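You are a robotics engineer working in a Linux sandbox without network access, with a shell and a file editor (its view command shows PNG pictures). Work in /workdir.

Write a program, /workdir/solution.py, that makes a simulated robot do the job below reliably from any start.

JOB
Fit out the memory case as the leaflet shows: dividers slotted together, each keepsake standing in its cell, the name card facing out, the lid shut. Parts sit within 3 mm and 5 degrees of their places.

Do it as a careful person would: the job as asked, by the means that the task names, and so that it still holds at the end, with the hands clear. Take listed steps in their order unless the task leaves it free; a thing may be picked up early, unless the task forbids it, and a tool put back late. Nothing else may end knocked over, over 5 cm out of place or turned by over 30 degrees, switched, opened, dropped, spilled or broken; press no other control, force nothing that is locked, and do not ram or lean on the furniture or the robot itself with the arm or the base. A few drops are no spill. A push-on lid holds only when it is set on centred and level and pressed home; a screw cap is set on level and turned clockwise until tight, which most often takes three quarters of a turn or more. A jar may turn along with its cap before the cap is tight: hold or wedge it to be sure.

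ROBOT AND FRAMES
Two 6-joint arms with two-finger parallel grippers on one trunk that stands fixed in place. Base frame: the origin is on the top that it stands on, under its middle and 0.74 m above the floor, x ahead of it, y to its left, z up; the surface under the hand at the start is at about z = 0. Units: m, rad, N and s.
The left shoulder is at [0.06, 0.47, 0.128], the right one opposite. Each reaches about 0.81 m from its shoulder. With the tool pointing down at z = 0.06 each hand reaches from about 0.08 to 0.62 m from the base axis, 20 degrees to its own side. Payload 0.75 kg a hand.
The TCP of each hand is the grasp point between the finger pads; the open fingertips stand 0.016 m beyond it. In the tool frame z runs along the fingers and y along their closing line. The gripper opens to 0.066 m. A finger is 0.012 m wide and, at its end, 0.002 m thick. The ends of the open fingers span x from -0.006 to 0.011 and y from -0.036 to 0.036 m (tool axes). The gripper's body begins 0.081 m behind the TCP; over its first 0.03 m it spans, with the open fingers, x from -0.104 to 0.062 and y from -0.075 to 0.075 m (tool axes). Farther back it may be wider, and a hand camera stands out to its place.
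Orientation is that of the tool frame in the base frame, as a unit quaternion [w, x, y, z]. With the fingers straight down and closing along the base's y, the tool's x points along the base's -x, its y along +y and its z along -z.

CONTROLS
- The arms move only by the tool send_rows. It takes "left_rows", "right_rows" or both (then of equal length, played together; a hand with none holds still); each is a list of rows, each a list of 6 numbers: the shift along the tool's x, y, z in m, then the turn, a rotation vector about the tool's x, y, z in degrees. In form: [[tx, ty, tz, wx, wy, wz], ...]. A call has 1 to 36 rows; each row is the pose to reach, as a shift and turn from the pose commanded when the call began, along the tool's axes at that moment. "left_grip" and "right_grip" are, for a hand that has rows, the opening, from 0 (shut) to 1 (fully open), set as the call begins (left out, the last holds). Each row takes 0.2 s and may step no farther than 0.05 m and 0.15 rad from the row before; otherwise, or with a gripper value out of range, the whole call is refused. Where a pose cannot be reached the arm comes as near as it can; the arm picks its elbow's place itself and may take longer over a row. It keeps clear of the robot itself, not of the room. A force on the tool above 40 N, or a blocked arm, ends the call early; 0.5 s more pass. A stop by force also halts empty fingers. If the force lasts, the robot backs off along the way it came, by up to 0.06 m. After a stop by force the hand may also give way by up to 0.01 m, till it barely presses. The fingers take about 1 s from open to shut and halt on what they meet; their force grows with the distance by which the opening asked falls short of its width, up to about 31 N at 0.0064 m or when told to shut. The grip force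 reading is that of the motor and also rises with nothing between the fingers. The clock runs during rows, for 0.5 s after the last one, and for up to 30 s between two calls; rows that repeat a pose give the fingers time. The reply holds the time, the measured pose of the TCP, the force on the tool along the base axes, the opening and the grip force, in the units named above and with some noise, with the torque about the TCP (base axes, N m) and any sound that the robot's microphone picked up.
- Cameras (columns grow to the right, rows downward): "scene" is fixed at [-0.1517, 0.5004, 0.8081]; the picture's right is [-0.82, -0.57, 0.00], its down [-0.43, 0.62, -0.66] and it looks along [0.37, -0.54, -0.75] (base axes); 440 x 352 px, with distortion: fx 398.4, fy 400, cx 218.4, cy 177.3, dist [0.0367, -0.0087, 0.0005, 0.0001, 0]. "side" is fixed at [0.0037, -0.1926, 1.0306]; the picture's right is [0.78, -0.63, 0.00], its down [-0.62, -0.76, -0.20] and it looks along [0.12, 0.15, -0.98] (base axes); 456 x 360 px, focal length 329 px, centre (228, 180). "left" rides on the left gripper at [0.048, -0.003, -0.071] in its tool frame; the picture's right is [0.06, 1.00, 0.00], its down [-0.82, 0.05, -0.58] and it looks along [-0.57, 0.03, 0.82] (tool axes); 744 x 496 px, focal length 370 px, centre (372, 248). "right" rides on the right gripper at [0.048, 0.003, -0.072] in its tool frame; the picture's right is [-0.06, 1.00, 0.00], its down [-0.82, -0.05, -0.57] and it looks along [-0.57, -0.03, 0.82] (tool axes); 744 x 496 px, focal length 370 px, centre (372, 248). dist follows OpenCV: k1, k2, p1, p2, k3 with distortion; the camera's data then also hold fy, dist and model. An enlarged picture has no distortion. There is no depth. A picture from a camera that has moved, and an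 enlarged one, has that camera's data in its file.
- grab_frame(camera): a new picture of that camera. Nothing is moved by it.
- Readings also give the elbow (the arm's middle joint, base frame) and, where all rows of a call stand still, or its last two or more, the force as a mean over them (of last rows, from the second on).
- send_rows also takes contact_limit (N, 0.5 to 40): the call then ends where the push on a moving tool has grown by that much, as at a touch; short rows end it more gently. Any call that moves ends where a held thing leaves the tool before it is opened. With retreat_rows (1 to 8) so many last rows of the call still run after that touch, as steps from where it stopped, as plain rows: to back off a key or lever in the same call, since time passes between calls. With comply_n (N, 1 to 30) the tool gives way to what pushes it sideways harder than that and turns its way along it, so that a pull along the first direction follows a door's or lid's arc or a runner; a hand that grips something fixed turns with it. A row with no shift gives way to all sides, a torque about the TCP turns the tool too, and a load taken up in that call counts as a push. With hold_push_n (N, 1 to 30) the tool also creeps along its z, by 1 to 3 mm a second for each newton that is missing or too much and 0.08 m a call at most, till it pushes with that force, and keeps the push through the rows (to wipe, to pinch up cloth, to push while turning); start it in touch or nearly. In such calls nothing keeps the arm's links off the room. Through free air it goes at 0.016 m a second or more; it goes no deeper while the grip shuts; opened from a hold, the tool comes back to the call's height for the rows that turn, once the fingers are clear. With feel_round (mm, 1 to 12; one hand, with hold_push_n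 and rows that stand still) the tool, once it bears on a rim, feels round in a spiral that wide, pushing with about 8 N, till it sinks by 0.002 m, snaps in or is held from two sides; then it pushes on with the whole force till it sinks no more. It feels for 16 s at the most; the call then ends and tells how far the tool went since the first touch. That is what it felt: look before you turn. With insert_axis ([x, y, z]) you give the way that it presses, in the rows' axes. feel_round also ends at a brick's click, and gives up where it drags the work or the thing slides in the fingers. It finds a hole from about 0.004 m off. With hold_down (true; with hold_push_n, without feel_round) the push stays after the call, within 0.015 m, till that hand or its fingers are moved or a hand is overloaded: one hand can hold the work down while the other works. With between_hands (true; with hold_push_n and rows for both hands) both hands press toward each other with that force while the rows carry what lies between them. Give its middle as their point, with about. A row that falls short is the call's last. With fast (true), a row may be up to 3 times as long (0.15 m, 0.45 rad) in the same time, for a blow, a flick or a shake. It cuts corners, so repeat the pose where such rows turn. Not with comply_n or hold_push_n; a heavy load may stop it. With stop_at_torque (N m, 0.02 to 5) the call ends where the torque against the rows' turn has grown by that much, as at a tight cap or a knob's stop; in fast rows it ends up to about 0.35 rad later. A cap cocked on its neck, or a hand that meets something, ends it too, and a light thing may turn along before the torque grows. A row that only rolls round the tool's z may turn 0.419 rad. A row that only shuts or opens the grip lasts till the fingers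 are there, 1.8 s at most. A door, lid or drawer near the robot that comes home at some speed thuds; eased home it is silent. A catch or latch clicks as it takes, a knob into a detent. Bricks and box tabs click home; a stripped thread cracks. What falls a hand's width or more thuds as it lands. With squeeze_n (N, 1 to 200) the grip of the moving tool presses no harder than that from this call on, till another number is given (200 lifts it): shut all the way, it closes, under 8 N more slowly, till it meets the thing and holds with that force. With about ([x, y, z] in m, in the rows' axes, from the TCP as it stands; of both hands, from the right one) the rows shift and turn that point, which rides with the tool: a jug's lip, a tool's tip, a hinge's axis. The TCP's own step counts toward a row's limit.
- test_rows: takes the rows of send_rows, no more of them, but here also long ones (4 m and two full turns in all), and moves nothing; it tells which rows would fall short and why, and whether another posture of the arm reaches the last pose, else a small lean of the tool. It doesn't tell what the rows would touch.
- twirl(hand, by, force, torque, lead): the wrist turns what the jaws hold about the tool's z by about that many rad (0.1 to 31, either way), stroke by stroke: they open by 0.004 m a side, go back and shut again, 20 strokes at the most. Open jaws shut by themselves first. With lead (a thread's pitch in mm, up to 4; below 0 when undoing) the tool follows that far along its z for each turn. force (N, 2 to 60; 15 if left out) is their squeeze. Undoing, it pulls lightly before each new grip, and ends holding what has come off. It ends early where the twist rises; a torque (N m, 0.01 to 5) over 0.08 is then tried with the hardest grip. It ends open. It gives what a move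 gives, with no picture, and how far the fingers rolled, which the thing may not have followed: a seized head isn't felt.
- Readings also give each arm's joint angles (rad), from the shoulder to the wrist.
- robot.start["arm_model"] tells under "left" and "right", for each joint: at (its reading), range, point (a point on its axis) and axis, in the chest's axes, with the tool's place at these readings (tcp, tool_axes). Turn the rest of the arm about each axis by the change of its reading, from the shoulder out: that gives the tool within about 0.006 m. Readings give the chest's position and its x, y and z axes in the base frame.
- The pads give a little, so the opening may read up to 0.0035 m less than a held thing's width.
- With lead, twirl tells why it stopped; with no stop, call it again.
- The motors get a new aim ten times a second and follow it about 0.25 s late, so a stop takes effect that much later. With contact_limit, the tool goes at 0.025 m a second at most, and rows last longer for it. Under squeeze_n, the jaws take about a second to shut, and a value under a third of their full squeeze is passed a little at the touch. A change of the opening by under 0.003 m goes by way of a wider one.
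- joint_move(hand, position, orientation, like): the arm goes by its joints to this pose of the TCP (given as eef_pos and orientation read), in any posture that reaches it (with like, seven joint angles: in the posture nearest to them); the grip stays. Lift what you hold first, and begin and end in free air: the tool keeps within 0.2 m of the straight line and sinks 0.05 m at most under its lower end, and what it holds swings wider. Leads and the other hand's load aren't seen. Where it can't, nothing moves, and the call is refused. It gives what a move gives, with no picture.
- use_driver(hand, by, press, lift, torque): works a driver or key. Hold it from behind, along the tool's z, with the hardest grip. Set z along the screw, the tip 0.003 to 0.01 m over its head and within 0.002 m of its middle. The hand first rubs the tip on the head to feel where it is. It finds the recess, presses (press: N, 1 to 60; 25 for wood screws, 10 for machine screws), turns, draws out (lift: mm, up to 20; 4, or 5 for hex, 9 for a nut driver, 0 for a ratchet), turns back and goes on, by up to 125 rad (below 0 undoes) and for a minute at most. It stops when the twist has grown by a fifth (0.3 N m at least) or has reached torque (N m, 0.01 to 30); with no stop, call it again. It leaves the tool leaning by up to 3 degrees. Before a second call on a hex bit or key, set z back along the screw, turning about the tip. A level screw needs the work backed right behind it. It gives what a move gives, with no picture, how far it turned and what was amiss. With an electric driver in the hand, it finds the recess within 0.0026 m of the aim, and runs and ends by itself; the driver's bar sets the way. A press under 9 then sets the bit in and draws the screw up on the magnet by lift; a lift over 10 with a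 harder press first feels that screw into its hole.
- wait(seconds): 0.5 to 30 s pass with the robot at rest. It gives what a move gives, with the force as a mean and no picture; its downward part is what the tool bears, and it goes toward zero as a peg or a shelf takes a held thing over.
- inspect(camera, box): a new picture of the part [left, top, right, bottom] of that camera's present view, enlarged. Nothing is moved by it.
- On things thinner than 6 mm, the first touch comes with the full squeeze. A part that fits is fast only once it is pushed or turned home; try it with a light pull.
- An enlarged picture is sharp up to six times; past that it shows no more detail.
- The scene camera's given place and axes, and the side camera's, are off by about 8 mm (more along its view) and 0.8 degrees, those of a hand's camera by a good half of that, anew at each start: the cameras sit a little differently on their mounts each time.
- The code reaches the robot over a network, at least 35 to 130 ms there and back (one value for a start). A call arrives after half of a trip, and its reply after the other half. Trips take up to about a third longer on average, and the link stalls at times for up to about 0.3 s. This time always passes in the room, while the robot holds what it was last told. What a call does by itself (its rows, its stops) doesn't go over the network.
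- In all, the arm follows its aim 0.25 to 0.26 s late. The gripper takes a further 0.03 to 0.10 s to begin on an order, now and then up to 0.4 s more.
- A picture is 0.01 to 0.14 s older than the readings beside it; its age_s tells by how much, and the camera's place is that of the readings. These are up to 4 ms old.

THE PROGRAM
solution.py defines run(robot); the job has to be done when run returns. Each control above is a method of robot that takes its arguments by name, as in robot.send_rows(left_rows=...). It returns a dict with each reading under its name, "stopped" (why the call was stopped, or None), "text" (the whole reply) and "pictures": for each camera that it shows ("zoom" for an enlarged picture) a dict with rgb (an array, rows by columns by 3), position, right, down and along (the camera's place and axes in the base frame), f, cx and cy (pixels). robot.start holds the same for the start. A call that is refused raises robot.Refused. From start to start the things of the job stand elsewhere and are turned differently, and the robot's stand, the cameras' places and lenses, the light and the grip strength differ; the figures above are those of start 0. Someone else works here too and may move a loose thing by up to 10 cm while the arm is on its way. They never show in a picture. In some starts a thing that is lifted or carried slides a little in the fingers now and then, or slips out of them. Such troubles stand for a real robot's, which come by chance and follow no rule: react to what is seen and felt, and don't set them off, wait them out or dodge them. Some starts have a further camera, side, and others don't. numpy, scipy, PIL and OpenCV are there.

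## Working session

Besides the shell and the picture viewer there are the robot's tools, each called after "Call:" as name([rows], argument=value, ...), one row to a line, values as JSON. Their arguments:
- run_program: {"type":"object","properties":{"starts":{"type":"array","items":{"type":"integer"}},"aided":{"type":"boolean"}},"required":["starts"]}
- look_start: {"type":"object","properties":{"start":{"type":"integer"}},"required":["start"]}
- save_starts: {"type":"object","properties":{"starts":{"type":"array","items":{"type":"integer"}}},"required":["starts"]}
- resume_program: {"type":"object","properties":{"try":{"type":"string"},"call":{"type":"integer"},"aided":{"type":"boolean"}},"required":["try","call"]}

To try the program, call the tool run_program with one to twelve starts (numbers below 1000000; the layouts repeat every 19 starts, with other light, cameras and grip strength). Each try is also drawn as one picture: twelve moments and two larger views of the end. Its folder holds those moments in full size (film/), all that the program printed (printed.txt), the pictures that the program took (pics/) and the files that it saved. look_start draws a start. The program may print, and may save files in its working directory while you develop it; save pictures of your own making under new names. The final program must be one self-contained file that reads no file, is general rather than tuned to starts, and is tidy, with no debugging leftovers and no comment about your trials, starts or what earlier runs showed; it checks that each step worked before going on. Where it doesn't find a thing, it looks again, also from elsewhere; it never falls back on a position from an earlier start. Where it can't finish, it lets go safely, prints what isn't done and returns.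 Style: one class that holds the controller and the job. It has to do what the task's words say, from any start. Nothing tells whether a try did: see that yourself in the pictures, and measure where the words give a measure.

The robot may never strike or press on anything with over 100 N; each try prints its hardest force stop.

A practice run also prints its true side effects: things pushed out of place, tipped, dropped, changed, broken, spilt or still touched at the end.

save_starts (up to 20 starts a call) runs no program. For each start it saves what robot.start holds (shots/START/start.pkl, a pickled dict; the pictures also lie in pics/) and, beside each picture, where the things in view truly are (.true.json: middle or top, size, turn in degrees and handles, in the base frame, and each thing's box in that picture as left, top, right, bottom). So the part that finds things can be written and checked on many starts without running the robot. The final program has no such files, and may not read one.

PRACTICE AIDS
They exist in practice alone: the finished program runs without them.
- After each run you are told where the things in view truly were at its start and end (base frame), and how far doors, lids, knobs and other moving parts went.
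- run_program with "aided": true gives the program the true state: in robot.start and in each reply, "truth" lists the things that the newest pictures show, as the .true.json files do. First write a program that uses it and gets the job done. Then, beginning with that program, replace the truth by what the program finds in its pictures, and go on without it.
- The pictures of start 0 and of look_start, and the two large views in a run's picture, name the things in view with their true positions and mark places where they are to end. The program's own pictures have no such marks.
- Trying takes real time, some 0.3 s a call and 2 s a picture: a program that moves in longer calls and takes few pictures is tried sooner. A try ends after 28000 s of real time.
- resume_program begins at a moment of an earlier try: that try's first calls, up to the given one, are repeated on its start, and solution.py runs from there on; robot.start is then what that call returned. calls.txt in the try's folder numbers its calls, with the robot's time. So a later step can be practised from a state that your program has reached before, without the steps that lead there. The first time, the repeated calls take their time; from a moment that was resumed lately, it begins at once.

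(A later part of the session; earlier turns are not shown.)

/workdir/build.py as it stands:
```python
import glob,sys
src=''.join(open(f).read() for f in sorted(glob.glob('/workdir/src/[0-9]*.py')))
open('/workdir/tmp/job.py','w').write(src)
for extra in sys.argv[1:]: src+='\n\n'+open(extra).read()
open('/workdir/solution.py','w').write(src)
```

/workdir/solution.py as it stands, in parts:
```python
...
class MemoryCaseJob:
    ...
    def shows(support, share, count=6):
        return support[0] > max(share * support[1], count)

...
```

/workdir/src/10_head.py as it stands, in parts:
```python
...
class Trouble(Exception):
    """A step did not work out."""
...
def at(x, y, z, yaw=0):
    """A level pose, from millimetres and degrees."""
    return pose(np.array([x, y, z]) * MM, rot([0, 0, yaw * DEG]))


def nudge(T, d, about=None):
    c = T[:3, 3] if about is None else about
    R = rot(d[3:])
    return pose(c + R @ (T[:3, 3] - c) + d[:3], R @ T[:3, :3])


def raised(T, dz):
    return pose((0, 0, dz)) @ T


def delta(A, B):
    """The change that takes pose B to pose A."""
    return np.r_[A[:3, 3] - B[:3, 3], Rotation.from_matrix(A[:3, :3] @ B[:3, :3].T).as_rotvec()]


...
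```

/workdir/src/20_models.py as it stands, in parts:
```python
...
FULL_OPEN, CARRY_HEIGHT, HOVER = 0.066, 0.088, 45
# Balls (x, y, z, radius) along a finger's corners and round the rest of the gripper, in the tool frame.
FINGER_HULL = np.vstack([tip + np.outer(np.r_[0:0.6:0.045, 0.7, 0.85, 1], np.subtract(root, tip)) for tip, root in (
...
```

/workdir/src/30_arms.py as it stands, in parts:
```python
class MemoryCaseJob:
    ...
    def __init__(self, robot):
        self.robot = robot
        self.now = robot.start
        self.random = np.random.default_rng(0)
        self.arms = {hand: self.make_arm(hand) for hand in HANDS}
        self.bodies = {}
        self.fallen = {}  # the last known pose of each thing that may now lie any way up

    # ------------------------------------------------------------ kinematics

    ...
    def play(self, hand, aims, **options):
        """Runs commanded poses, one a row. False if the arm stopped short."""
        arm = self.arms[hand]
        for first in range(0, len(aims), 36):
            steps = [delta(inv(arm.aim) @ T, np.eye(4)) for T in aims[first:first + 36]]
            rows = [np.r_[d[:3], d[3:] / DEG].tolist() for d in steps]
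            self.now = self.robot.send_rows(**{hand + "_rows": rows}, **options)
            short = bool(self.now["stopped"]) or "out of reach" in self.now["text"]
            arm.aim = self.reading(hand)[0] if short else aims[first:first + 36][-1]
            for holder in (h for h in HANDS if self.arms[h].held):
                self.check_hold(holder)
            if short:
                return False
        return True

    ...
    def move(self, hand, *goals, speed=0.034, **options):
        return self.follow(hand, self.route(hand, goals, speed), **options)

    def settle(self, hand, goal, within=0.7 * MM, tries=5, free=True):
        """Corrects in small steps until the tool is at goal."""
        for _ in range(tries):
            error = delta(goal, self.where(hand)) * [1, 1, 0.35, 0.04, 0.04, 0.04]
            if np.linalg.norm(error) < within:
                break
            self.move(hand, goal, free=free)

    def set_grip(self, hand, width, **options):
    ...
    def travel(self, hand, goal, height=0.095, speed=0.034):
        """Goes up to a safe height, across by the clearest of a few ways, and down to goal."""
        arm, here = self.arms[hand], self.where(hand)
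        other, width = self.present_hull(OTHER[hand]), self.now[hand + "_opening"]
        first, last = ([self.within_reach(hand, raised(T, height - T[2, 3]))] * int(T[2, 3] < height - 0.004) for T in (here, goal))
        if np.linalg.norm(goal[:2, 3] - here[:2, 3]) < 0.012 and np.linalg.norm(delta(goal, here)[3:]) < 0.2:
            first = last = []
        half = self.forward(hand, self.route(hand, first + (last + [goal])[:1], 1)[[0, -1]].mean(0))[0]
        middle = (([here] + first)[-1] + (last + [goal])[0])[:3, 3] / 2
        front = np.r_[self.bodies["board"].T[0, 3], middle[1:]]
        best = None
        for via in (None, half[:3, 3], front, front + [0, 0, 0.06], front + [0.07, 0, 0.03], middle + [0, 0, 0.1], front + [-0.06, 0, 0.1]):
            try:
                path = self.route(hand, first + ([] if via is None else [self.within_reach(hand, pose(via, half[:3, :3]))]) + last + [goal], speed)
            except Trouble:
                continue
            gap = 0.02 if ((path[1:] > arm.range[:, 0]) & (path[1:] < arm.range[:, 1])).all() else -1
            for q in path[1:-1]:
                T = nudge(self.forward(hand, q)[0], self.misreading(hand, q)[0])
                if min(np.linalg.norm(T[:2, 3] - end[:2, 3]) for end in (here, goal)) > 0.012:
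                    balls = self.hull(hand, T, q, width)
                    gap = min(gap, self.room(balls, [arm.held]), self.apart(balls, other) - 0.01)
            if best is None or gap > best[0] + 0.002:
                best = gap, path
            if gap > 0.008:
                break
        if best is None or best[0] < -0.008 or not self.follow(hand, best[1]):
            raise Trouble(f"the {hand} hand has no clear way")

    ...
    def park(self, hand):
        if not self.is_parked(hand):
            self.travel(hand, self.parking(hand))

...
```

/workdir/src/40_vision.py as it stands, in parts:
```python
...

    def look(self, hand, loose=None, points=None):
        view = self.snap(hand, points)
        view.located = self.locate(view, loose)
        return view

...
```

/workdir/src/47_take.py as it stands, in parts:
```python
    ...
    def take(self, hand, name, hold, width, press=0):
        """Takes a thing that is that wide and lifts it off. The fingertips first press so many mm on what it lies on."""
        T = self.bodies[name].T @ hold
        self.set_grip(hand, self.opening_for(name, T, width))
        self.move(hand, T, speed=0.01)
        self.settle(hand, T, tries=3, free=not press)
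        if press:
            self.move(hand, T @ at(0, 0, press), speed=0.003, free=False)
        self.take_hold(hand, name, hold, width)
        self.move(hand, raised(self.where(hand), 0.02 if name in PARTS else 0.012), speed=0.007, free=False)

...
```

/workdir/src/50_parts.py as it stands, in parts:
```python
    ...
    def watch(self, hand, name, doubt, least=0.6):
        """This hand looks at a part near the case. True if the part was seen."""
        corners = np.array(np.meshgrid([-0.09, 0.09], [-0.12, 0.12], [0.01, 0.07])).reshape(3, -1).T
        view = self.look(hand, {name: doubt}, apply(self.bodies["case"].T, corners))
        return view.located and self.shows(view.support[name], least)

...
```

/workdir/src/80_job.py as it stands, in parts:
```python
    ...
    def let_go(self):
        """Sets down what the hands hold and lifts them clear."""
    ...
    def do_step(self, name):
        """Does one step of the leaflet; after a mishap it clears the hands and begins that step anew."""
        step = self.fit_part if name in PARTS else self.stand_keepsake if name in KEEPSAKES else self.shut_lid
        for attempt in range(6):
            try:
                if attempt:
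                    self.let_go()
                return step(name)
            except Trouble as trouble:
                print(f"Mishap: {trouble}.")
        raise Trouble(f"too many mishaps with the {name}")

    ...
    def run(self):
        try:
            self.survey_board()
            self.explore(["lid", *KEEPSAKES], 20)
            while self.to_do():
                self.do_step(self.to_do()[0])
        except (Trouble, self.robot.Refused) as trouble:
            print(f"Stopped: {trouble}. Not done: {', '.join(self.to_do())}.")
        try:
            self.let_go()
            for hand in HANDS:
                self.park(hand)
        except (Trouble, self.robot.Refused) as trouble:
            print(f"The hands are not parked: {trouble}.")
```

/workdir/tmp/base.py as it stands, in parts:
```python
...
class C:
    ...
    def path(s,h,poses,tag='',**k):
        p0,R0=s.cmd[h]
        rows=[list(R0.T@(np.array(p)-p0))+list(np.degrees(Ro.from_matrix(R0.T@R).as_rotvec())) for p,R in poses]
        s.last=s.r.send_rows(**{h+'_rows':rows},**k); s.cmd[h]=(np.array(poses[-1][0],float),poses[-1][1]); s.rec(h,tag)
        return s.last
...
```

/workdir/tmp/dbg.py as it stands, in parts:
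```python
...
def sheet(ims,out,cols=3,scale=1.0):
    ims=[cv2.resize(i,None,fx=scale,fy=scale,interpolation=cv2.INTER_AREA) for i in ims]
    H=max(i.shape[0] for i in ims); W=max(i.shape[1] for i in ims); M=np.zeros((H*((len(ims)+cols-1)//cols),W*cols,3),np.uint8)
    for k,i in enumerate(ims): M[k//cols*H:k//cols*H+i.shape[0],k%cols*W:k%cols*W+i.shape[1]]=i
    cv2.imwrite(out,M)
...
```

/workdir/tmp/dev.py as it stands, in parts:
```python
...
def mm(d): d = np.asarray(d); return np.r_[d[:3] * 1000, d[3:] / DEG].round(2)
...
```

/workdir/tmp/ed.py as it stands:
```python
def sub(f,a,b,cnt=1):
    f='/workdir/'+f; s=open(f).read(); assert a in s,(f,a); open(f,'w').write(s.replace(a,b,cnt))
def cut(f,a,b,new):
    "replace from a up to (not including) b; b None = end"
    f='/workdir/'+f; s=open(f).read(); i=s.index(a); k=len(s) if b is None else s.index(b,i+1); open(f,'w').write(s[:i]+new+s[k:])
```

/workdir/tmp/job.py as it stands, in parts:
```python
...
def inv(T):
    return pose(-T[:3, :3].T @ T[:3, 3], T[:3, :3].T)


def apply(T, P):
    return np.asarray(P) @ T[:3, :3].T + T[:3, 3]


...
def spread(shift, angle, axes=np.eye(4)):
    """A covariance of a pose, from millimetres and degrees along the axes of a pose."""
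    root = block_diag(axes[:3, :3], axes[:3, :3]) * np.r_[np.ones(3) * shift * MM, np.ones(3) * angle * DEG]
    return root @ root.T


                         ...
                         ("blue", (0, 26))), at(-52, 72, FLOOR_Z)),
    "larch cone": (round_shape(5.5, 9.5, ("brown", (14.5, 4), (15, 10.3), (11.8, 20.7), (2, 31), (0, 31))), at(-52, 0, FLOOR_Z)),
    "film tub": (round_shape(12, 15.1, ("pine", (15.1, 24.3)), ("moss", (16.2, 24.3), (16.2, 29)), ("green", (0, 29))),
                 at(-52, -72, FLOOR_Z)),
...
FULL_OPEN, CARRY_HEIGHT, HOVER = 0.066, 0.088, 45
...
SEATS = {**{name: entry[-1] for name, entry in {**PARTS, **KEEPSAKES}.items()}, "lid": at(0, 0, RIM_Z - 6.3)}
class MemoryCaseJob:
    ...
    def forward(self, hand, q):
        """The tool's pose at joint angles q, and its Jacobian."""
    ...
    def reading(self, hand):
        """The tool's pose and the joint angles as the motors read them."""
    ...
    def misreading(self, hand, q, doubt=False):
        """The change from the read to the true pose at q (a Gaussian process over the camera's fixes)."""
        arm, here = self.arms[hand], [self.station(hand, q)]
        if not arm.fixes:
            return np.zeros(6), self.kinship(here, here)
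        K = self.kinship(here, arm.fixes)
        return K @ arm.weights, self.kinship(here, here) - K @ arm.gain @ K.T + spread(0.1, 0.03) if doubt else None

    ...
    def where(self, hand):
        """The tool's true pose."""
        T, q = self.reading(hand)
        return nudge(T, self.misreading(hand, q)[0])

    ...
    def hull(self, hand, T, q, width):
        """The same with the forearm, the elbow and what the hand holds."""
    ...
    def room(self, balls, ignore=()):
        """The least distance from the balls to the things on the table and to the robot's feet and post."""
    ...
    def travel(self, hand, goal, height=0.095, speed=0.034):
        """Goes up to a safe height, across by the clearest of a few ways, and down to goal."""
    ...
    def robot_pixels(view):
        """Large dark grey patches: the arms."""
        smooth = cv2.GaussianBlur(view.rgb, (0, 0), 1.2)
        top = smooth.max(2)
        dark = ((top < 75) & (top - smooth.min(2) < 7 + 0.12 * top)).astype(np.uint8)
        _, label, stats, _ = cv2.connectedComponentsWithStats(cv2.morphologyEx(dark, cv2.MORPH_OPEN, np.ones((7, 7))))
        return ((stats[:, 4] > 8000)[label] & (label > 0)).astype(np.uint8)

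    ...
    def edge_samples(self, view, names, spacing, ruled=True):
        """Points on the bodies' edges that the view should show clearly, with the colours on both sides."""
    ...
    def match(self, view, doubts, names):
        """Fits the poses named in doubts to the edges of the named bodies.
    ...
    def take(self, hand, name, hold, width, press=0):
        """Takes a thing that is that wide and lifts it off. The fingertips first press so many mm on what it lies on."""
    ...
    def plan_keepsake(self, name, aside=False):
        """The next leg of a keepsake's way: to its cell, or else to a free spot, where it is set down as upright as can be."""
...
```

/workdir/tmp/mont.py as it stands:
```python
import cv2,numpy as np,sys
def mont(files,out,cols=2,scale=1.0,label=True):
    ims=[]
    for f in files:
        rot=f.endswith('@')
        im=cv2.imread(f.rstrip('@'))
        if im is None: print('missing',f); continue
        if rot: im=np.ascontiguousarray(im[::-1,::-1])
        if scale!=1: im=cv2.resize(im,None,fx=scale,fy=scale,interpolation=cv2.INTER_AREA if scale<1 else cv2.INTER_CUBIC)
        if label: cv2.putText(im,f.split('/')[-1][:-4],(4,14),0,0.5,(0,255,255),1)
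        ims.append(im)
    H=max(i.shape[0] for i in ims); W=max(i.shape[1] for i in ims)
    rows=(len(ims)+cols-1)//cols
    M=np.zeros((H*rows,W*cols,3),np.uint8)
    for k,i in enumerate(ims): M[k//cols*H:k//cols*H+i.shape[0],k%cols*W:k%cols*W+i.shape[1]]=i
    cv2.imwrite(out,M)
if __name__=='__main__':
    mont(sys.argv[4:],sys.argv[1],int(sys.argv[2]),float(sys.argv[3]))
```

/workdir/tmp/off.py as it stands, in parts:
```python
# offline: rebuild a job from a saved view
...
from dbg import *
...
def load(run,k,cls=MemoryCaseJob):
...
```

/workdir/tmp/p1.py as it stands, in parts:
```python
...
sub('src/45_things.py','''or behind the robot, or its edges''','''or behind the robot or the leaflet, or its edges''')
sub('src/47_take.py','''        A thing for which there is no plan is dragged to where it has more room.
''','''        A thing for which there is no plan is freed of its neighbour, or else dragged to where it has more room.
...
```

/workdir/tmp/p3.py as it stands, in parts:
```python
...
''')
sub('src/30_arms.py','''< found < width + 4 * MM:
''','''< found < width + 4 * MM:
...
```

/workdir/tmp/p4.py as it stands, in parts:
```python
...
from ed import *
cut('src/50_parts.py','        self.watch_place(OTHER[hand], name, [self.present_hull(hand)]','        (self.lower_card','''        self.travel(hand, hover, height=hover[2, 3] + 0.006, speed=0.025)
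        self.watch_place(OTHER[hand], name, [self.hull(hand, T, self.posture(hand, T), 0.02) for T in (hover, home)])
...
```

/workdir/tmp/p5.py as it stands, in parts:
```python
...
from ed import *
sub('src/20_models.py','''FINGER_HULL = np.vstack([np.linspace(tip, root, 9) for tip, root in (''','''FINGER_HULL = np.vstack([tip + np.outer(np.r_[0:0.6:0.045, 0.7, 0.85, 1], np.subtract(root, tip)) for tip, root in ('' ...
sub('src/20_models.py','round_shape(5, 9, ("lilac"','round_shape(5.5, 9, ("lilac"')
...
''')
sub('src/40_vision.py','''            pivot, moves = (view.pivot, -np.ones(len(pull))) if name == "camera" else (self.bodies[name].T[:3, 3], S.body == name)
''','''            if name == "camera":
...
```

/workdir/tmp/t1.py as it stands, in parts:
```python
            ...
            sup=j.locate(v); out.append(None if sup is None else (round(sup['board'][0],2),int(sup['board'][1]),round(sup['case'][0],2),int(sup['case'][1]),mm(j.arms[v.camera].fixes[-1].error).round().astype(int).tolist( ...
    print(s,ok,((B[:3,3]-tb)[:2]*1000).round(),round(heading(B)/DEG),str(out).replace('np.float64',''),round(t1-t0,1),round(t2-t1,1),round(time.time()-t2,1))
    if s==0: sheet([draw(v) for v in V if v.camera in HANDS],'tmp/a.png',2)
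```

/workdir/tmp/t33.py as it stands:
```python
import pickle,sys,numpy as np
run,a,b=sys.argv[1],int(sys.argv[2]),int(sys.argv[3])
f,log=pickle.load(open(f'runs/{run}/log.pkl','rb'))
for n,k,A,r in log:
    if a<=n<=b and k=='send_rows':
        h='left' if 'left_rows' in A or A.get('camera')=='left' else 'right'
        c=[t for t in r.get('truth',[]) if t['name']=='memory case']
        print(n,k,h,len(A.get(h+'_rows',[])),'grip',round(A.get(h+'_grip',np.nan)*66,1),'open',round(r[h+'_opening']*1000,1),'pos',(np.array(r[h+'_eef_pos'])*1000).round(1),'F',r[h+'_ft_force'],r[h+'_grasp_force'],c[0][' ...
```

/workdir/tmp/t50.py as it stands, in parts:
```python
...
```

```bash
cd /workdir && export OMP_NUM_THREADS=1 OPENBLAS_NUM_THREADS=1 && python3 tmp/t33.py 029_start6003 186 204 | cut -c1-200; cat > tmp/t51.py <<'E'
import pickle,numpy as np
L=pickle.load(open('/workdir/runs/029_start6003/log.pkl','rb'))
for e in L[191:203]:
    r=e[3]; print(e[0] if not isinstance(e[0],dict) else '',str(e[1])[:12],r.get('right_eef_pos'),r.get('right_orientation'),r.get('right_joint angles'))
E
python3 tmp/t51.py | cut -c1-220; grep -h "meet the robot" runs/0[12]*/printed.txt | cut -c1-150 | head; grep -l "meet the robot" runs/0*/printed.txt; sed -n 67,74p runs/029_start6003/printed.txt | cut -c1-150
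```

```text
186 send_rows right 2 grip nan open 21.3 pos [99.2  6.4 39.8] F [0.2, 0.2, -4.6] 13.0 [0.212, -0.016, 0.028]
187 send_rows right 36 grip nan open 20.5 pos [ 78.9 -95.1  95.1] F [-1.2, 6.9, -2.0] 14.5 [0.212, -0.016, 0.028]
188 send_rows right 3 grip nan open 20.1 pos [  61.3 -101.1   87.1] F [-1.7, 8.4, -2.1] 14.3 [0.212, -0.016, 0.028]
190 send_rows right 4 grip nan open 20.1 pos [ 64.  -98.7  54.3] F [-0.9, 1.2, 2.7] 14.6 [0.212, -0.016, 0.028]
191 send_rows right 1 grip nan open 20.1 pos [ 62.5 -98.8  57.4] F [0.5, -0.1, -4.7] 14.3 [0.212, -0.016, 0.028]
192 send_rows right 5 grip nan open 20.1 pos [ 62.6 -97.8  24.1] F [-0.6, 1.5, 3.1] 13.9 [0.212, -0.016, 0.028]
193 send_rows right 2 grip nan open 20.5 pos [ 63.5 -95.9  22.6] F [-1.9, -0.8, 8.5] 14.4 [0.212, -0.016, 0.028]
194 send_rows right 1 grip 33.8 open 34.6 pos [ 63.2 -96.8  19.6] F [-1.0, 0.9, 3.1] 0.0 [0.212, -0.016, 0.028]
195 send_rows right 5 grip nan open 34.6 pos [ 62.3 -97.4  70.5] F [-0.6, -0.3, -4.6] 0.0 [0.212, -0.016, 0.028]
196 send_rows right 1 grip 66.0 open 66.1 pos [ 62.7 -96.6  71.5] F [-0.7, 1.8, -3.2] 0.1 [0.212, -0.016, 0.028]
197 send_rows right 29 grip nan open 66.1 pos [ 60.7 -95.6  87.7] F [0.5, -7.6, -0.4] 0.1 [0.212, -0.016, 0.028]
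198 send_rows right 13 grip nan open 66.1 pos [ 60.7 -95.3  87.9] F [0.5, -6.2, -0.8] 0.0 [0.212, -0.016, 0.028]
199 send_rows right 13 grip nan open 66.1 pos [ 60.7 -95.1  88.2] F [0.5, -6.3, 0.0] 0.0 [0.212, -0.016, 0.028]
200 send_rows right 13 grip nan open 66.1 pos [ 60.8 -94.8  88.3] F [0.3, -4.3, -0.2] 0.1 [0.212, -0.016, 0.028]
201 send_rows right 13 grip nan open 66.1 pos [ 60.8 -94.6  88.4] F [0.5, -3.9, 0.9] 0.1 [0.212, -0.016, 0.028]
202 send_rows right 13 grip nan open 66.1 pos [ 60.7 -94.4  88.1] F [0.9, -3.8, -0.6] 0.0 [0.212, -0.016, 0.028]
203 send_rows right 32 grip nan open 66.1 pos [ 481.9 -292.1   62. ] F [0.6, 0.4, 2.4] 0.0 
   [call 33 ended early: None right hand out of reach, approached as far as the arm can: row 18 (row 18: the arm would meet the robot's body; short by
   [call 34 ended early: None right hand out of reach, approached as far as the arm can: row 7 (row 7: the arm would meet the robot's body; short by 0
   [call 44 ended early: None right hand out of reach, approached as far as the arm can: row 28 (row 28: the arm would meet the robot's body; short by
{'stopped': None, 'text': "right hand would fall short: row 3 (row 3: the arm would meet the robot's body; short by 0.026 m and 0.0 rad; no clear post
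{'stopped': None, 'text': "right hand would fall short: row 3 (row 3: the arm would meet the robot's body; short by 0.023 m and 0.0 rad; no clear post
   [call 934 ended early: None right hand out of reach, approached as far as the arm can: row 17 (row 17: the arm would meet the robot's body; short b
   [call 1067 ended early: None left hand out of reach, approached as far as the arm can: row 4 (row 4: the arm would meet the robot's body; short by 
   [call 1068 ended early: None left hand out of reach, approached as far as the arm can: row 1 (row 1: the arm would meet the robot's body; short by 
   [call 1069 ended early: None left hand out of reach, approached as far as the arm can: row 1 (row 1: the arm would meet the robot's body; short by 
   [call 1070 ended early: None left hand out of reach, approached as far as the arm can: row 1 (row 1: the arm would meet the robot's body; short by 
runs/012_start0/printed.txt
runs/012_start5/printed.txt
runs/013_start1/printed.txt
runs/029_start6002/printed.txt
runs/029_start6003/printed.txt
runs/029_start6004/printed.txt
sand jar call 202 t 318.0
   sight v67 moved 0.6 off 349.9 ([-0.3, -0.2, 0.0], 'tilt', 0) 
   sight v68 moved 4.2 off 347.1 ([3.9, -0.3, 0.0], 'tilt', 0) 
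   sight v69 moved 3.9 off 349.9 ([0.0, 0.0, 0.0], 'tilt', 0) 
   sight v70 moved 0.1 off 349.8 ([0.1, 0.0, 0.0], 'tilt', 0) UNLOCATED
   grasp right 25.8 of 26.4 13.1 [-0.68  0.97 -1.21  0.2   0.2   0.17] pitch 0 call 221
   put [ 0.3 -0.   1.8] tilt 0 25.8 [0.0, -1.3, 6.6] call 235
   sight v72 moved 1.0 off 0.8 ([-0.1, 0.6, 0.0], 'tilt', 0) 
```

```bash
cd /workdir && export OMP_NUM_THREADS=1 OPENBLAS_NUM_THREADS=1 && grep -n -B2 -A3 "class Trouble" src/10_head.py; python3 build.py; cat > tmp/t52.py <<'E'
import sys; sys.path.insert(0,'/workdir/tmp')
from off import *
j,v=load('029_start6003',66)
L=pickle.load(open('/workdir/runs/029_start6003/log.pkl','rb'))
k=[i for i,e in enumerate(L) if 'meet the robot' in str(e[3].get('text',''))]
print(k, [ (e[3].get('stopped')) for e in L if e[3].get('stopped')][:5])
for i in (k[0]-1,k[0]):
    j.now=L[i][3]; h='right'
    T=j.where(h); q=j.reading(h)[1]; b=j.hull(h,T,q,.066)
    Tr=j.reading(h)[0]; br=j.hull(h,Tr,q,.066)
    print(i,T[:3,3].round(3),q.round(2),'gap to robot',round(j.room(b,j.bodies)*1000,1),round(j.room(br,j.bodies)*1000,1))
j.now=L[k[0]-1][3]; j.arms['right'].held=None; j.arms['right'].aim=j.reading('right')[0]
j.bodies['lighthouse'].T=j.bodies['board'].T@at(-160,-70,0)
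p=j.plan_keepsake('lighthouse'); goal=j.bodies['lighthouse'].T@p.take@at(0,0,-HOVER)
def follow(hand,path,**o):
    print(len(path),[ (round(j.room(j.hull(hand,nudge(j.forward(hand,q)[0],j.misreading(hand,q)[0]),q,.066),j.bodies)*1000),round(q[5],1)) for q in path]); return True
j.follow=follow; j.travel(p.hand,goal,CARRY_HEIGHT)
E
python3 tmp/t52.py 2>&1 | sed 's/np.float64//g' | cut -c1-900
```

```text
22-
23-
24:class Trouble(Exception):
25-    """A step did not work out."""
26-
27-
Traceback (most recent call last):
  File "/workdir/tmp/t52.py", line 5, in <module>
    k=[i for i,e in enumerate(L) if 'meet the robot' in str(e[3].get('text',''))]
                                                            ^^^^^^^^
AttributeError: 'tuple' object has no attribute 'get'
```

```bash
cd /workdir && export OMP_NUM_THREADS=1 OPENBLAS_NUM_THREADS=1 && cat tmp/t33.py | head -12; python3 - <<'E'
import pickle
L=pickle.load(open('/workdir/runs/029_start6003/log.pkl','rb'))
print(len(L)); print([ (type(x).__name__,str(x)[:100]) for x in L[196]])
print([ (type(x).__name__,str(x)[:100]) for x in L[0]])
E
```

```text
import pickle,sys,numpy as np
run,a,b=sys.argv[1],int(sys.argv[2]),int(sys.argv[3])
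f,log=pickle.load(open(f'runs/{run}/log.pkl','rb'))
for n,k,A,r in log:
    if a<=n<=b and k=='send_rows':
        h='left' if 'left_rows' in A or A.get('camera')=='left' else 'right'
        c=[t for t in r.get('truth',[]) if t['name']=='memory case']
        print(n,k,h,len(A.get(h+'_rows',[])),'grip',round(A.get(h+'_grip',np.nan)*66,1),'open',round(r[h+'_opening']*1000,1),'pos',(np.array(r[h+'_eef_pos'])*1000).round(1),'F',r[h+'_ft_force'],r[h+'_grasp_force'],c[0]['centre'] if c else '')
2Traceback (most recent call last):
  File "<stdin>", line 3, in <module>
IndexError: tuple index out of range
```

```bash
cd /workdir && export OMP_NUM_THREADS=1 OPENBLAS_NUM_THREADS=1 && sed -i "s#^L=pickle.load(\(.*\))\$#L=pickle.load(\1)[1]#; s#^k=\[i for.*#k=[i for i,e in enumerate(L) if e[0]==197 and e[1]=='send_rows']#" tmp/t52.py && python3 tmp/t52.py 2>&1 | sed 's/np.float64//g' | cut -c1-900
```

```text
[196] ['stopped in row 1 (right hand): the force on the tool passed its limit at 45 N (the readings are from after the stop); the commanded pose is now the measured one']
195 [ 0.044 -0.099  0.072] [ 1.8   0.06  2.16 -0.68  0.79 -1.62] gap to robot 9.9 10.7
196 [ 0.046 -0.098  0.088] [ 1.7   0.08  1.99 -0.29  0.97 -0.55] gap to robot -0.4 -13.0
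30 [(10, (-1.6)), (13, (-1.7)), (12, (-1.6)), (12, (-1.6)), (13, (-1.5)), (13, (-1.4)), (14, (-1.4)), (13, (-1.3)), (12, (-1.2)), (13, (-1.2)), (14, (-1.1)), (16, (-1.0)), (17, (-0.9)), (20, (-0.8)), (20, (-0.7)), (9, (-0.6)), (-2, (-0.5)), (-11, (-0.4)), (-16, (-0.3)), (-18, (-0.3)), (-16, (-0.2)), (-11, (-0.1)), (-4, (-0.0)), (3, (0.0)), (11, (0.1)), (19, (0.2)), (27, (0.2)), (25, (0.3)), (23, (0.3)), (19, (0.3))]
```

```bash
cd /workdir && export OMP_NUM_THREADS=1 OPENBLAS_NUM_THREADS=1 && cat > tmp/p2.py <<'E'
import sys; sys.path.insert(0,'/workdir/tmp')
from ed import *
sub('src/30_arms.py','''                if min(np.linalg.norm(T[:2, 3] - end[:2, 3]) for end in (here, goal)) > 0.012:
''','''                if not above(T, here) and not above(T, goal):
''')
sub('src/30_arms.py','''        if np.linalg.norm(goal[:2, 3] - here[:2, 3]) < 0.012 and np.linalg.norm(delta(goal, here)[3:]) < 0.2:
''','''        if above(goal, here):
''')
sub('src/10_head.py','''    """A step did not work out."""

''','''    """A step did not work out."""


class Hopeless(Exception):
    """Going on would do more harm than good."""

''')
sub('src/30_arms.py','''may now lie any way up
''','''may now lie any way up
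        self.knocks = 0
''')
sub('src/30_arms.py','''            short = bool(''','''            self.knocks += "force on the tool" in (self.now["stopped"] or "")
            short = bool(''')
sub('src/30_arms.py','''            if np.linalg.norm(error) < within:
                break
            self.move(hand, goal, free=free)
''','''            if np.linalg.norm(error) < within or not self.move(hand, goal, free=free):
                break
''')
sub('src/47_take.py','''        self.move(hand, T, speed=0.01)
        self.settle(hand, T, tries=3, free=not press)
''','''        if not self.move(hand, T, speed=0.01):
            raise Trouble(f"the fingers do not get down to the {name}")
        self.settle(hand, T, tries=3, free=not press)
''')
sub('src/40_vision.py','''    def look(self, hand, loose=None, points=None):
''','''    def look(self, hand, loose=None, points=None):
        if self.knocks > MOST_KNOCKS or self.now["time"] > LONGEST_TIME:
            raise Hopeless("the hands keep running into things" if self.knocks > MOST_KNOCKS else "the job gets no further")
''')
sub('src/20_models.py','''# Balls (x, y, z, radius) along a finger''','''# After so many stops by force, or so many seconds, the job is given up.
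MOST_KNOCKS, LONGEST_TIME = 3, 1800
# Balls (x, y, z, radius) along a finger''')
sub('src/80_job.py','except (Trouble, self.robot.Refused) as trouble:\n            print(f"Stopped','except (Trouble, Hopeless, self.robot.Refused) as trouble:\n            print(f"Stopped')
sub('src/80_job.py','''                    self.let_go()
                return''','''                    self.let_go()
                for hand in HANDS if attempt in (2, 4) else ():
                    self.park(hand)
                return''')
sub('src/80_job.py','it clears the hands and begins that step anew."""','it clears the hands and begins anew, at times from their places aside."""')
E
grep -n -A8 "^def raised" src/10_head.py; python3 tmp/p2.py; python3 - <<'E'
import re
f='/workdir/src/10_head.py'; s=open(f).read()
i=s.index('def raised'); k=s.index('\n\n\n',i)
s=s[:k]+'''


def above(T, other):
    """Whether two poses differ in little but their height."""
    return np.linalg.norm(T[:2, 3] - other[:2, 3]) < 0.012 and np.linalg.norm(delta(T, other)[3:]) < 0.2'''+s[k:]
open(f,'w').write(s)
E
python3 build.py && python3 tmp/t52.py 2>&1 | sed 's/np.float64//g' | cut -c1-1200; sed -n 20,105p src/10_head.py
```

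```text
63:def raised(T, dz):
64-    return pose((0, 0, dz)) @ T
65-
66-
67-def delta(A, B):
68-    """The change that takes pose B to pose A."""
69-    return np.r_[A[:3, 3] - B[:3, 3], Rotation.from_matrix(A[:3, :3] @ B[:3, :3].T).as_rotvec()]
70-
71-
[196] ['stopped in row 1 (right hand): the force on the tool passed its limit at 45 N (the readings are from after the stop); the commanded pose is now the measured one']
195 [ 0.044 -0.099  0.072] [ 1.8   0.06  2.16 -0.68  0.79 -1.62] gap to robot 9.9 10.7
196 [ 0.046 -0.098  0.088] [ 1.7   0.08  1.99 -0.29  0.97 -0.55] gap to robot -0.4 -13.0
31 [(10, (-1.6)), (13, (-1.7)), (14, (-1.6)), (18, (-1.6)), (21, (-1.6)), (23, (-1.5)), (25, (-1.5)), (33, (-1.4)), (38, (-1.4)), (44, (-1.3)), (48, (-1.3)), (52, (-1.2)), (55, (-1.2)), (58, (-1.2)), (61, (-1.1)), (64, (-1.1)), (67, (-1.1)), (70, (-1.0)), (73, (-0.9)), (73, (-0.8)), (68, (-0.7)), (63, (-0.6)), (59, (-0.4)), (55, (-0.3)), (44, (-0.2)), (38, (-0.0)), (34, (0.1)), (29, (0.2)), (25, (0.2)), (23, (0.3)), (19, (0.3))]
HANDS = ("left", "right")
OTHER = {"left": "right", "right": "left"}


class Trouble(Exception):
    """A step did not work out."""


class Hopeless(Exception):
    """Going on would do more harm than good."""


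# ---------------------------------------------------------------- poses

def pose(p=(0, 0, 0), R=np.eye(3)):
    T = np.eye(4)
    T[:3, :3], T[:3, 3] = R, p
    return T


def inv(T):
    return pose(-T[:3, :3].T @ T[:3, 3], T[:3, :3].T)


def apply(T, P):
    return np.asarray(P) @ T[:3, :3].T + T[:3, 3]


def rot(w):
    return cv2.Rodrigues(np.array(w, float))[0]


def turn(w):
    return pose(R=rot(w))


def at(x, y, z, yaw=0):
    """A level pose, from millimetres and degrees."""
    return pose(np.array([x, y, z]) * MM, rot([0, 0, yaw * DEG]))


def nudge(T, d, about=None):
    c = T[:3, 3] if about is None else about
    R = rot(d[3:])
    return pose(c + R @ (T[:3, 3] - c) + d[:3], R @ T[:3, :3])


def raised(T, dz):
    return pose((0, 0, dz)) @ T


def above(T, other):
    """Whether two poses differ in little but their height."""
    return np.linalg.norm(T[:2, 3] - other[:2, 3]) < 0.012 and np.linalg.norm(delta(T, other)[3:]) < 0.2


def delta(A, B):
    """The change that takes pose B to pose A."""
    return np.r_[A[:3, 3] - B[:3, 3], Rotation.from_matrix(A[:3, :3] @ B[:3, :3].T).as_rotvec()]


def lever(r):
    """Carries a change of pose over to the point that lies r from its origin."""
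    A = np.eye(6)
    A[:3, 3:] = np.cross(r, np.eye(3))
    return A


def spread(shift, angle, axes=np.eye(4)):
    """A covariance of a pose, from millimetres and degrees along the axes of a pose."""
    root = block_diag(axes[:3, :3], axes[:3, :3]) * np.r_[np.ones(3) * shift * MM, np.ones(3) * angle * DEG]
    return root @ root.T


def heading(T):
    return np.arctan2(T[1, 0], T[0, 0])


def swung(T, p, axis):
    """The pose at p whose z is axis, turned from T no more than that needs."""
    w = np.cross(T[:3, 2], axis) + 1e-9 * T[:3, 0]
    return pose(p, rot(w / np.linalg.norm(w) * np.arctan2(np.linalg.norm(w), T[:3, 2] @ axis)) @ T[:3, :3])


def tool(p, yaw, pitch=0, roll=0):
    """Fingers down, the camera looking towards yaw; pitch swings the fingers that way (degrees)."""
```

```bash
cd /workdir && grep -A40 "^name card call" runs/028_start43/printed.txt | head -14 | cut -c1-170; python3 tmp/mont.py tmp/m43.png 2 0.8 runs/028_start43/v117.jpg runs/028_start43/v118.jpg; for r in runs/028_*; do grep -A12 "^name card call" $r/printed.txt | grep -B1 "^lid call" | head -1 | cut -c1-120; done
```

```text
name card call 442 t 674.3
   sight v111 moved 0.5 [29. 29.] tilt 1 off 222.2  
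   sight v112 moved 0.1 [44. 46.] tilt 0 off 222.2  
   grasp right 0.9 of 2.0 28.7 [ 0.16 -0.19  0.28 -0.03 -0.03 -0.12] pitch 0 call 452
      change [ 0.4  0.2 -0.2  0.5  0.2  0.4]       [[-0.1, -4.3, 47.1], [-0.3, -4.3, 46.7]] [48. 52.] c 457 v 114
      change [ 0.  -0.3 -0.1  0.4 -0.1  0. ]       [[1.0, 0.7, 14.9], [0.8, 0.7, 15.2]] [27. 36.] c 464 v 116
      NOT SEEN [6. 9.] located True v 117
Mishap: the name card does not sit in its place.
       [[0.4, -0.0, 0.4], [0.3, -0.0, 0.4]] [ 8. 12.] c 472 v 118
lid call 472 t 719.0
   sight v119 moved 0.3 [189. 190.] tilt 0 off 282.9 ([0.1, -0.1, -0.3], 'tilt', 0) 
   sight v120 moved 0.6 [171. 171.] tilt 0 off 283.0 ([-0.3, -0.1, -0.0], 'tilt', 0) 
   grasp left 21.1 of 22.0 28.8 [-0.2   0.14 -0.93  0.12  0.07  0.27] pitch 0 call 483
       [[-2.8, -1.5, 15.6], [-1.2, -1.6, 18.6], [-2.8, -2.8, 16.4], [-1.2, -2.8, 19.4]] [178. 178.] c 487 v 121
       [[0.4, 0.4, 0.1], [0.5, 0.4, 0.1]] [27. 27.] c 463 v 111
       [[0.4, -0.0, 0.4], [0.3, -0.0, 0.4]] [ 8. 12.] c 472 v 118
       [[0.2, 0.6, -0.6], [0.1, 0.6, -0.6]] [24. 26.] c 486 v 112
       [[0.2, 0.1, 0.3], [0.2, 0.1, 0.4]] [26. 27.] c 490 v 119
       [[-0.3, -0.5, 0.7], [0.1, -0.5, 0.7]] [28. 29.] c 444 v 109
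       [[-0.0, -1.0, 0.5], [-0.0, -1.0, 0.6]] [28. 28.] c 442 v 109
       [[0.3, 0.6, 0.3], [0.4, 0.6, 0.3]] [27. 29.] c 486 v 116
```

View /workdir/tmp/m43.png

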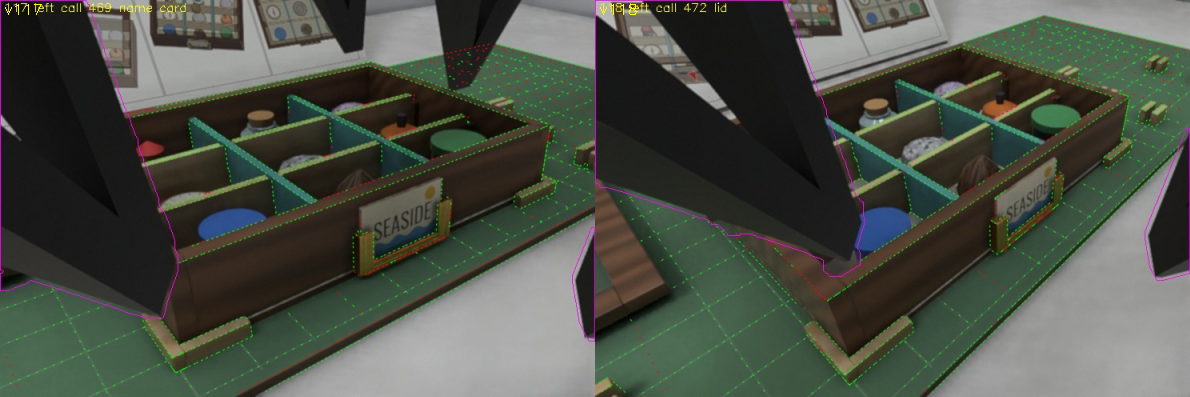

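```bash
cd /workdir && export OMP_NUM_THREADS=1 OPENBLAS_NUM_THREADS=1 && cat > tmp/t53.py <<'E'
import sys; sys.path.insert(0,'/workdir/tmp')
from off import *
ims=[]
for run,k in (('028_start43',117),('028_start43',118),('028_start43',116),('028_start42',111),('028_start45',112),('028_start55',116)):
    j,v=load(run,k); t=j.arms[v.camera].tint; print(t.round(3))
    a=j.robot_pixels(v); rgb=v.rgb; v.rgb=rgb/np.exp([t[1],0,t[2]]).astype(np.float32); b=j.robot_pixels(v)
    im=np.clip(rgb[...,::-1]*1.3,0,255).astype(np.uint8)
    im[(v.hidden>0),0]=160; im[(a>0)&(b==0),2]=255; im[(b>0)&(a==0),1]=255
    ims.append(im)
sheet(ims,'/workdir/tmp/o.jpg',3,.6)
E
python3 tmp/t53.py
```

```text
[-0.156 -0.015  0.043]
[-0.156 -0.015  0.043]
[-0.156 -0.015  0.043]
[-0.14   0.008  0.007]
[-0.119  0.055 -0.059]
[ 0.012  0.044 -0.024]
```

View /workdir/tmp/o.jpg

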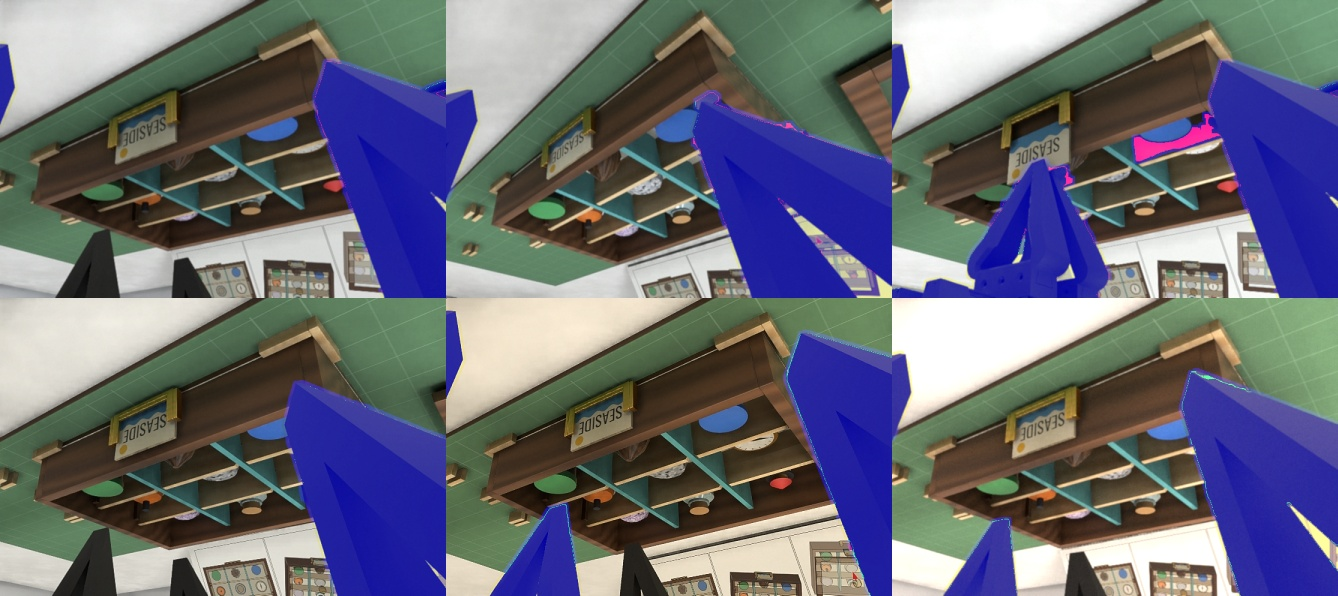

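```bash
cd /workdir && export OMP_NUM_THREADS=1 OPENBLAS_NUM_THREADS=1 && cat > tmp/t53.py <<'E'
import sys; sys.path.insert(0,'/workdir/tmp')
from off import *
for run,k in (('028_start43',117),('028_start43',118),('028_start42',111)):
    j,v=load(run,k); n='name card'; c=j.bodies[n]
    print('as fitted',mm(delta(inv(j.bodies['case'].T@SEATS[n])@c.T,np.eye(4))).round(1), len(j.edge_samples(v,[n],6).P))
    c.T=j.bodies['case'].T@SEATS[n]; S=j.edge_samples(v,[n],6); print(' at seat',len(S.P), np.unique(apply(inv(c.T),S.P)[:,2].round(3),return_counts=True)[1][-1])
    for i in range(3):
        c.T=j.bodies['case'].T@SEATS[n]; s=j.match(v,{n:spread([0.6, 0.7, 0.7], [0.3, 2, 0.3], c.T)},[n])[1]
        print('  ',s,mm(delta(inv(j.bodies['case'].T@SEATS[n])@c.T,np.eye(4))).round(1))
    print([ (b,(apply(inv(j.bodies['case'].T),x.T[:3,3])*1000).round().tolist()) for b,x in j.bodies.items() if b in ('reel','larch cone','film tub','lid')])
E
python3 tmp/t53.py
```

```text
as fitted [0. 0. 0. 0. 0. 0.] 27
 at seat 27 18
   {'name card': array([17., 21.])} [ 0.5  0.3  0.4  0.   0.5 -0. ]
   {'name card': array([22., 27.])} [0.4 0.3 0.3 0.1 0.4 0. ]
   {'name card': array([22., 27.])} [ 0.4  0.3  0.3  0.1  0.4 -0. ]
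[('lid', [93.0, 264.0, 6.0]), ('reel', [-53.0, 72.0, 11.0]), ('film tub', [-51.0, -73.0, 11.0]), ('larch cone', [-52.0, 1.0, 11.0])]
as fitted [0. 0. 0. 0. 0. 0.] 23
 at seat 23 15
   {'name card': array([17., 21.])} [ 0.4 -0.3  0.6  0.   0.7  0.1]
   {'name card': array([17., 21.])} [ 0.4 -0.3  0.6  0.   0.7  0.1]
   {'name card': array([17., 21.])} [ 0.4 -0.3  0.6  0.   0.7  0.1]
[('lid', [94.0, 264.0, 6.0]), ('reel', [-53.0, 72.0, 11.0]), ('film tub', [-51.0, -73.0, 11.0]), ('larch cone', [-52.0, 1.0, 11.0])]
as fitted [0. 0. 0. 0. 0. 0.] 27
 at seat 27 17
   {'name card': array([27., 27.])} [ 0.1  0.3  0.1  0.  -1.  -0.1]
   {'name card': array([27., 27.])} [ 0.1  0.3  0.1  0.  -0.9 -0.1]
   {'name card': array([27., 27.])} [ 0.1  0.3  0.1  0.  -1.  -0.1]
[('lid', [92.0, 265.0, 6.0]), ('larch cone', [-52.0, -0.0, 11.0]), ('film tub', [-53.0, -72.0, 11.0]), ('reel', [-51.0, 72.0, 11.0])]
```

```bash
cd /workdir && export OMP_NUM_THREADS=1 OPENBLAS_NUM_THREADS=1 && python3 - <<'E'
import sys; sys.path.insert(0,'/workdir/tmp')
from ed import *
sub('src/50_parts.py','return view.located and self.shows(view.support[name], least)','return view.located and self.shows(view.support[name], least, 4)')
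E
python3 build.py && python3 tmp/t50.py | head -4 && cp solution.py tmp/final_v2.py && python3 - <<'E'
import ast,builtins,re
s=open('/workdir/solution.py').read(); t=ast.parse(s)
defined=set(dir(builtins))
for n in ast.walk(t):
    if isinstance(n,(ast.FunctionDef,ast.ClassDef)): defined.add(n.name)
    elif isinstance(n,ast.Name) and isinstance(n.ctx,(ast.Store,ast.Del)): defined.add(n.id)
    elif isinstance(n,ast.arg): defined.add(n.arg)
    elif isinstance(n,ast.alias): defined.add((n.asname or n.name).split('.')[0])
    elif isinstance(n,ast.ExceptHandler) and n.name: defined.add(n.name)
print('undefined',{n.id for n in ast.walk(t) if isinstance(n,ast.Name)}-defined)
meth={n.name for n in ast.walk(t) if isinstance(n,ast.FunctionDef)}
print('self attrs',set(re.findall(r'self\.(\w+)',s))-meth)
print('unused',[m for m in meth if len(re.findall(r'\b'+m+r'\b',s))<2]); print(len(s.splitlines()), 'open(' in s, 'truth' in s)
E
sed -n '/def do_step/,$p' solution.py
```

```text
5.298430442810059 ('compass', 560, np.float64(1.22), np.float64(1.0))
shell [ 0.321 -0.153  0.022] 0.0 False
sand jar [ 0.315 -0.066  0.027] 0.0 True
compass [ 0.302 -0.121  0.029] 75.0 False
undefined set()
self attrs {'random', 'fallen', 'robot', 'bodies', 'knocks', 'now', 'arms'}
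unused ['__init__']
1953 False False
    def do_step(self, name):
        """Does one step of the leaflet; after a mishap it clears the hands and begins anew, at times from their places aside."""
        step = self.fit_part if name in PARTS else self.stand_keepsake if name in KEEPSAKES else self.shut_lid
        for attempt in range(6):
            try:
                if attempt:
                    self.let_go()
                for hand in HANDS if attempt in (2, 4) else ():
                    self.park(hand)
                return step(name)
            except Trouble as trouble:
                print(f"Mishap: {trouble}.")
        raise Trouble(f"too many mishaps with the {name}")

    def to_do(self):
        return [name for name in STEPS if name not in self.seated()]

    def run(self):
        try:
            self.survey_board()
            self.explore(["lid", *KEEPSAKES], 20)
            while self.to_do():
                self.do_step(self.to_do()[0])
        except (Trouble, Hopeless, self.robot.Refused) as trouble:
            print(f"Stopped: {trouble}. Not done: {', '.join(self.to_do())}.")
        try:
            self.let_go()
            for hand in HANDS:
                self.park(hand)
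        except (Trouble, self.robot.Refused) as trouble:
            print(f"The hands are not parked: {trouble}.")


def run(robot):
    MemoryCaseJob(robot).run()
```

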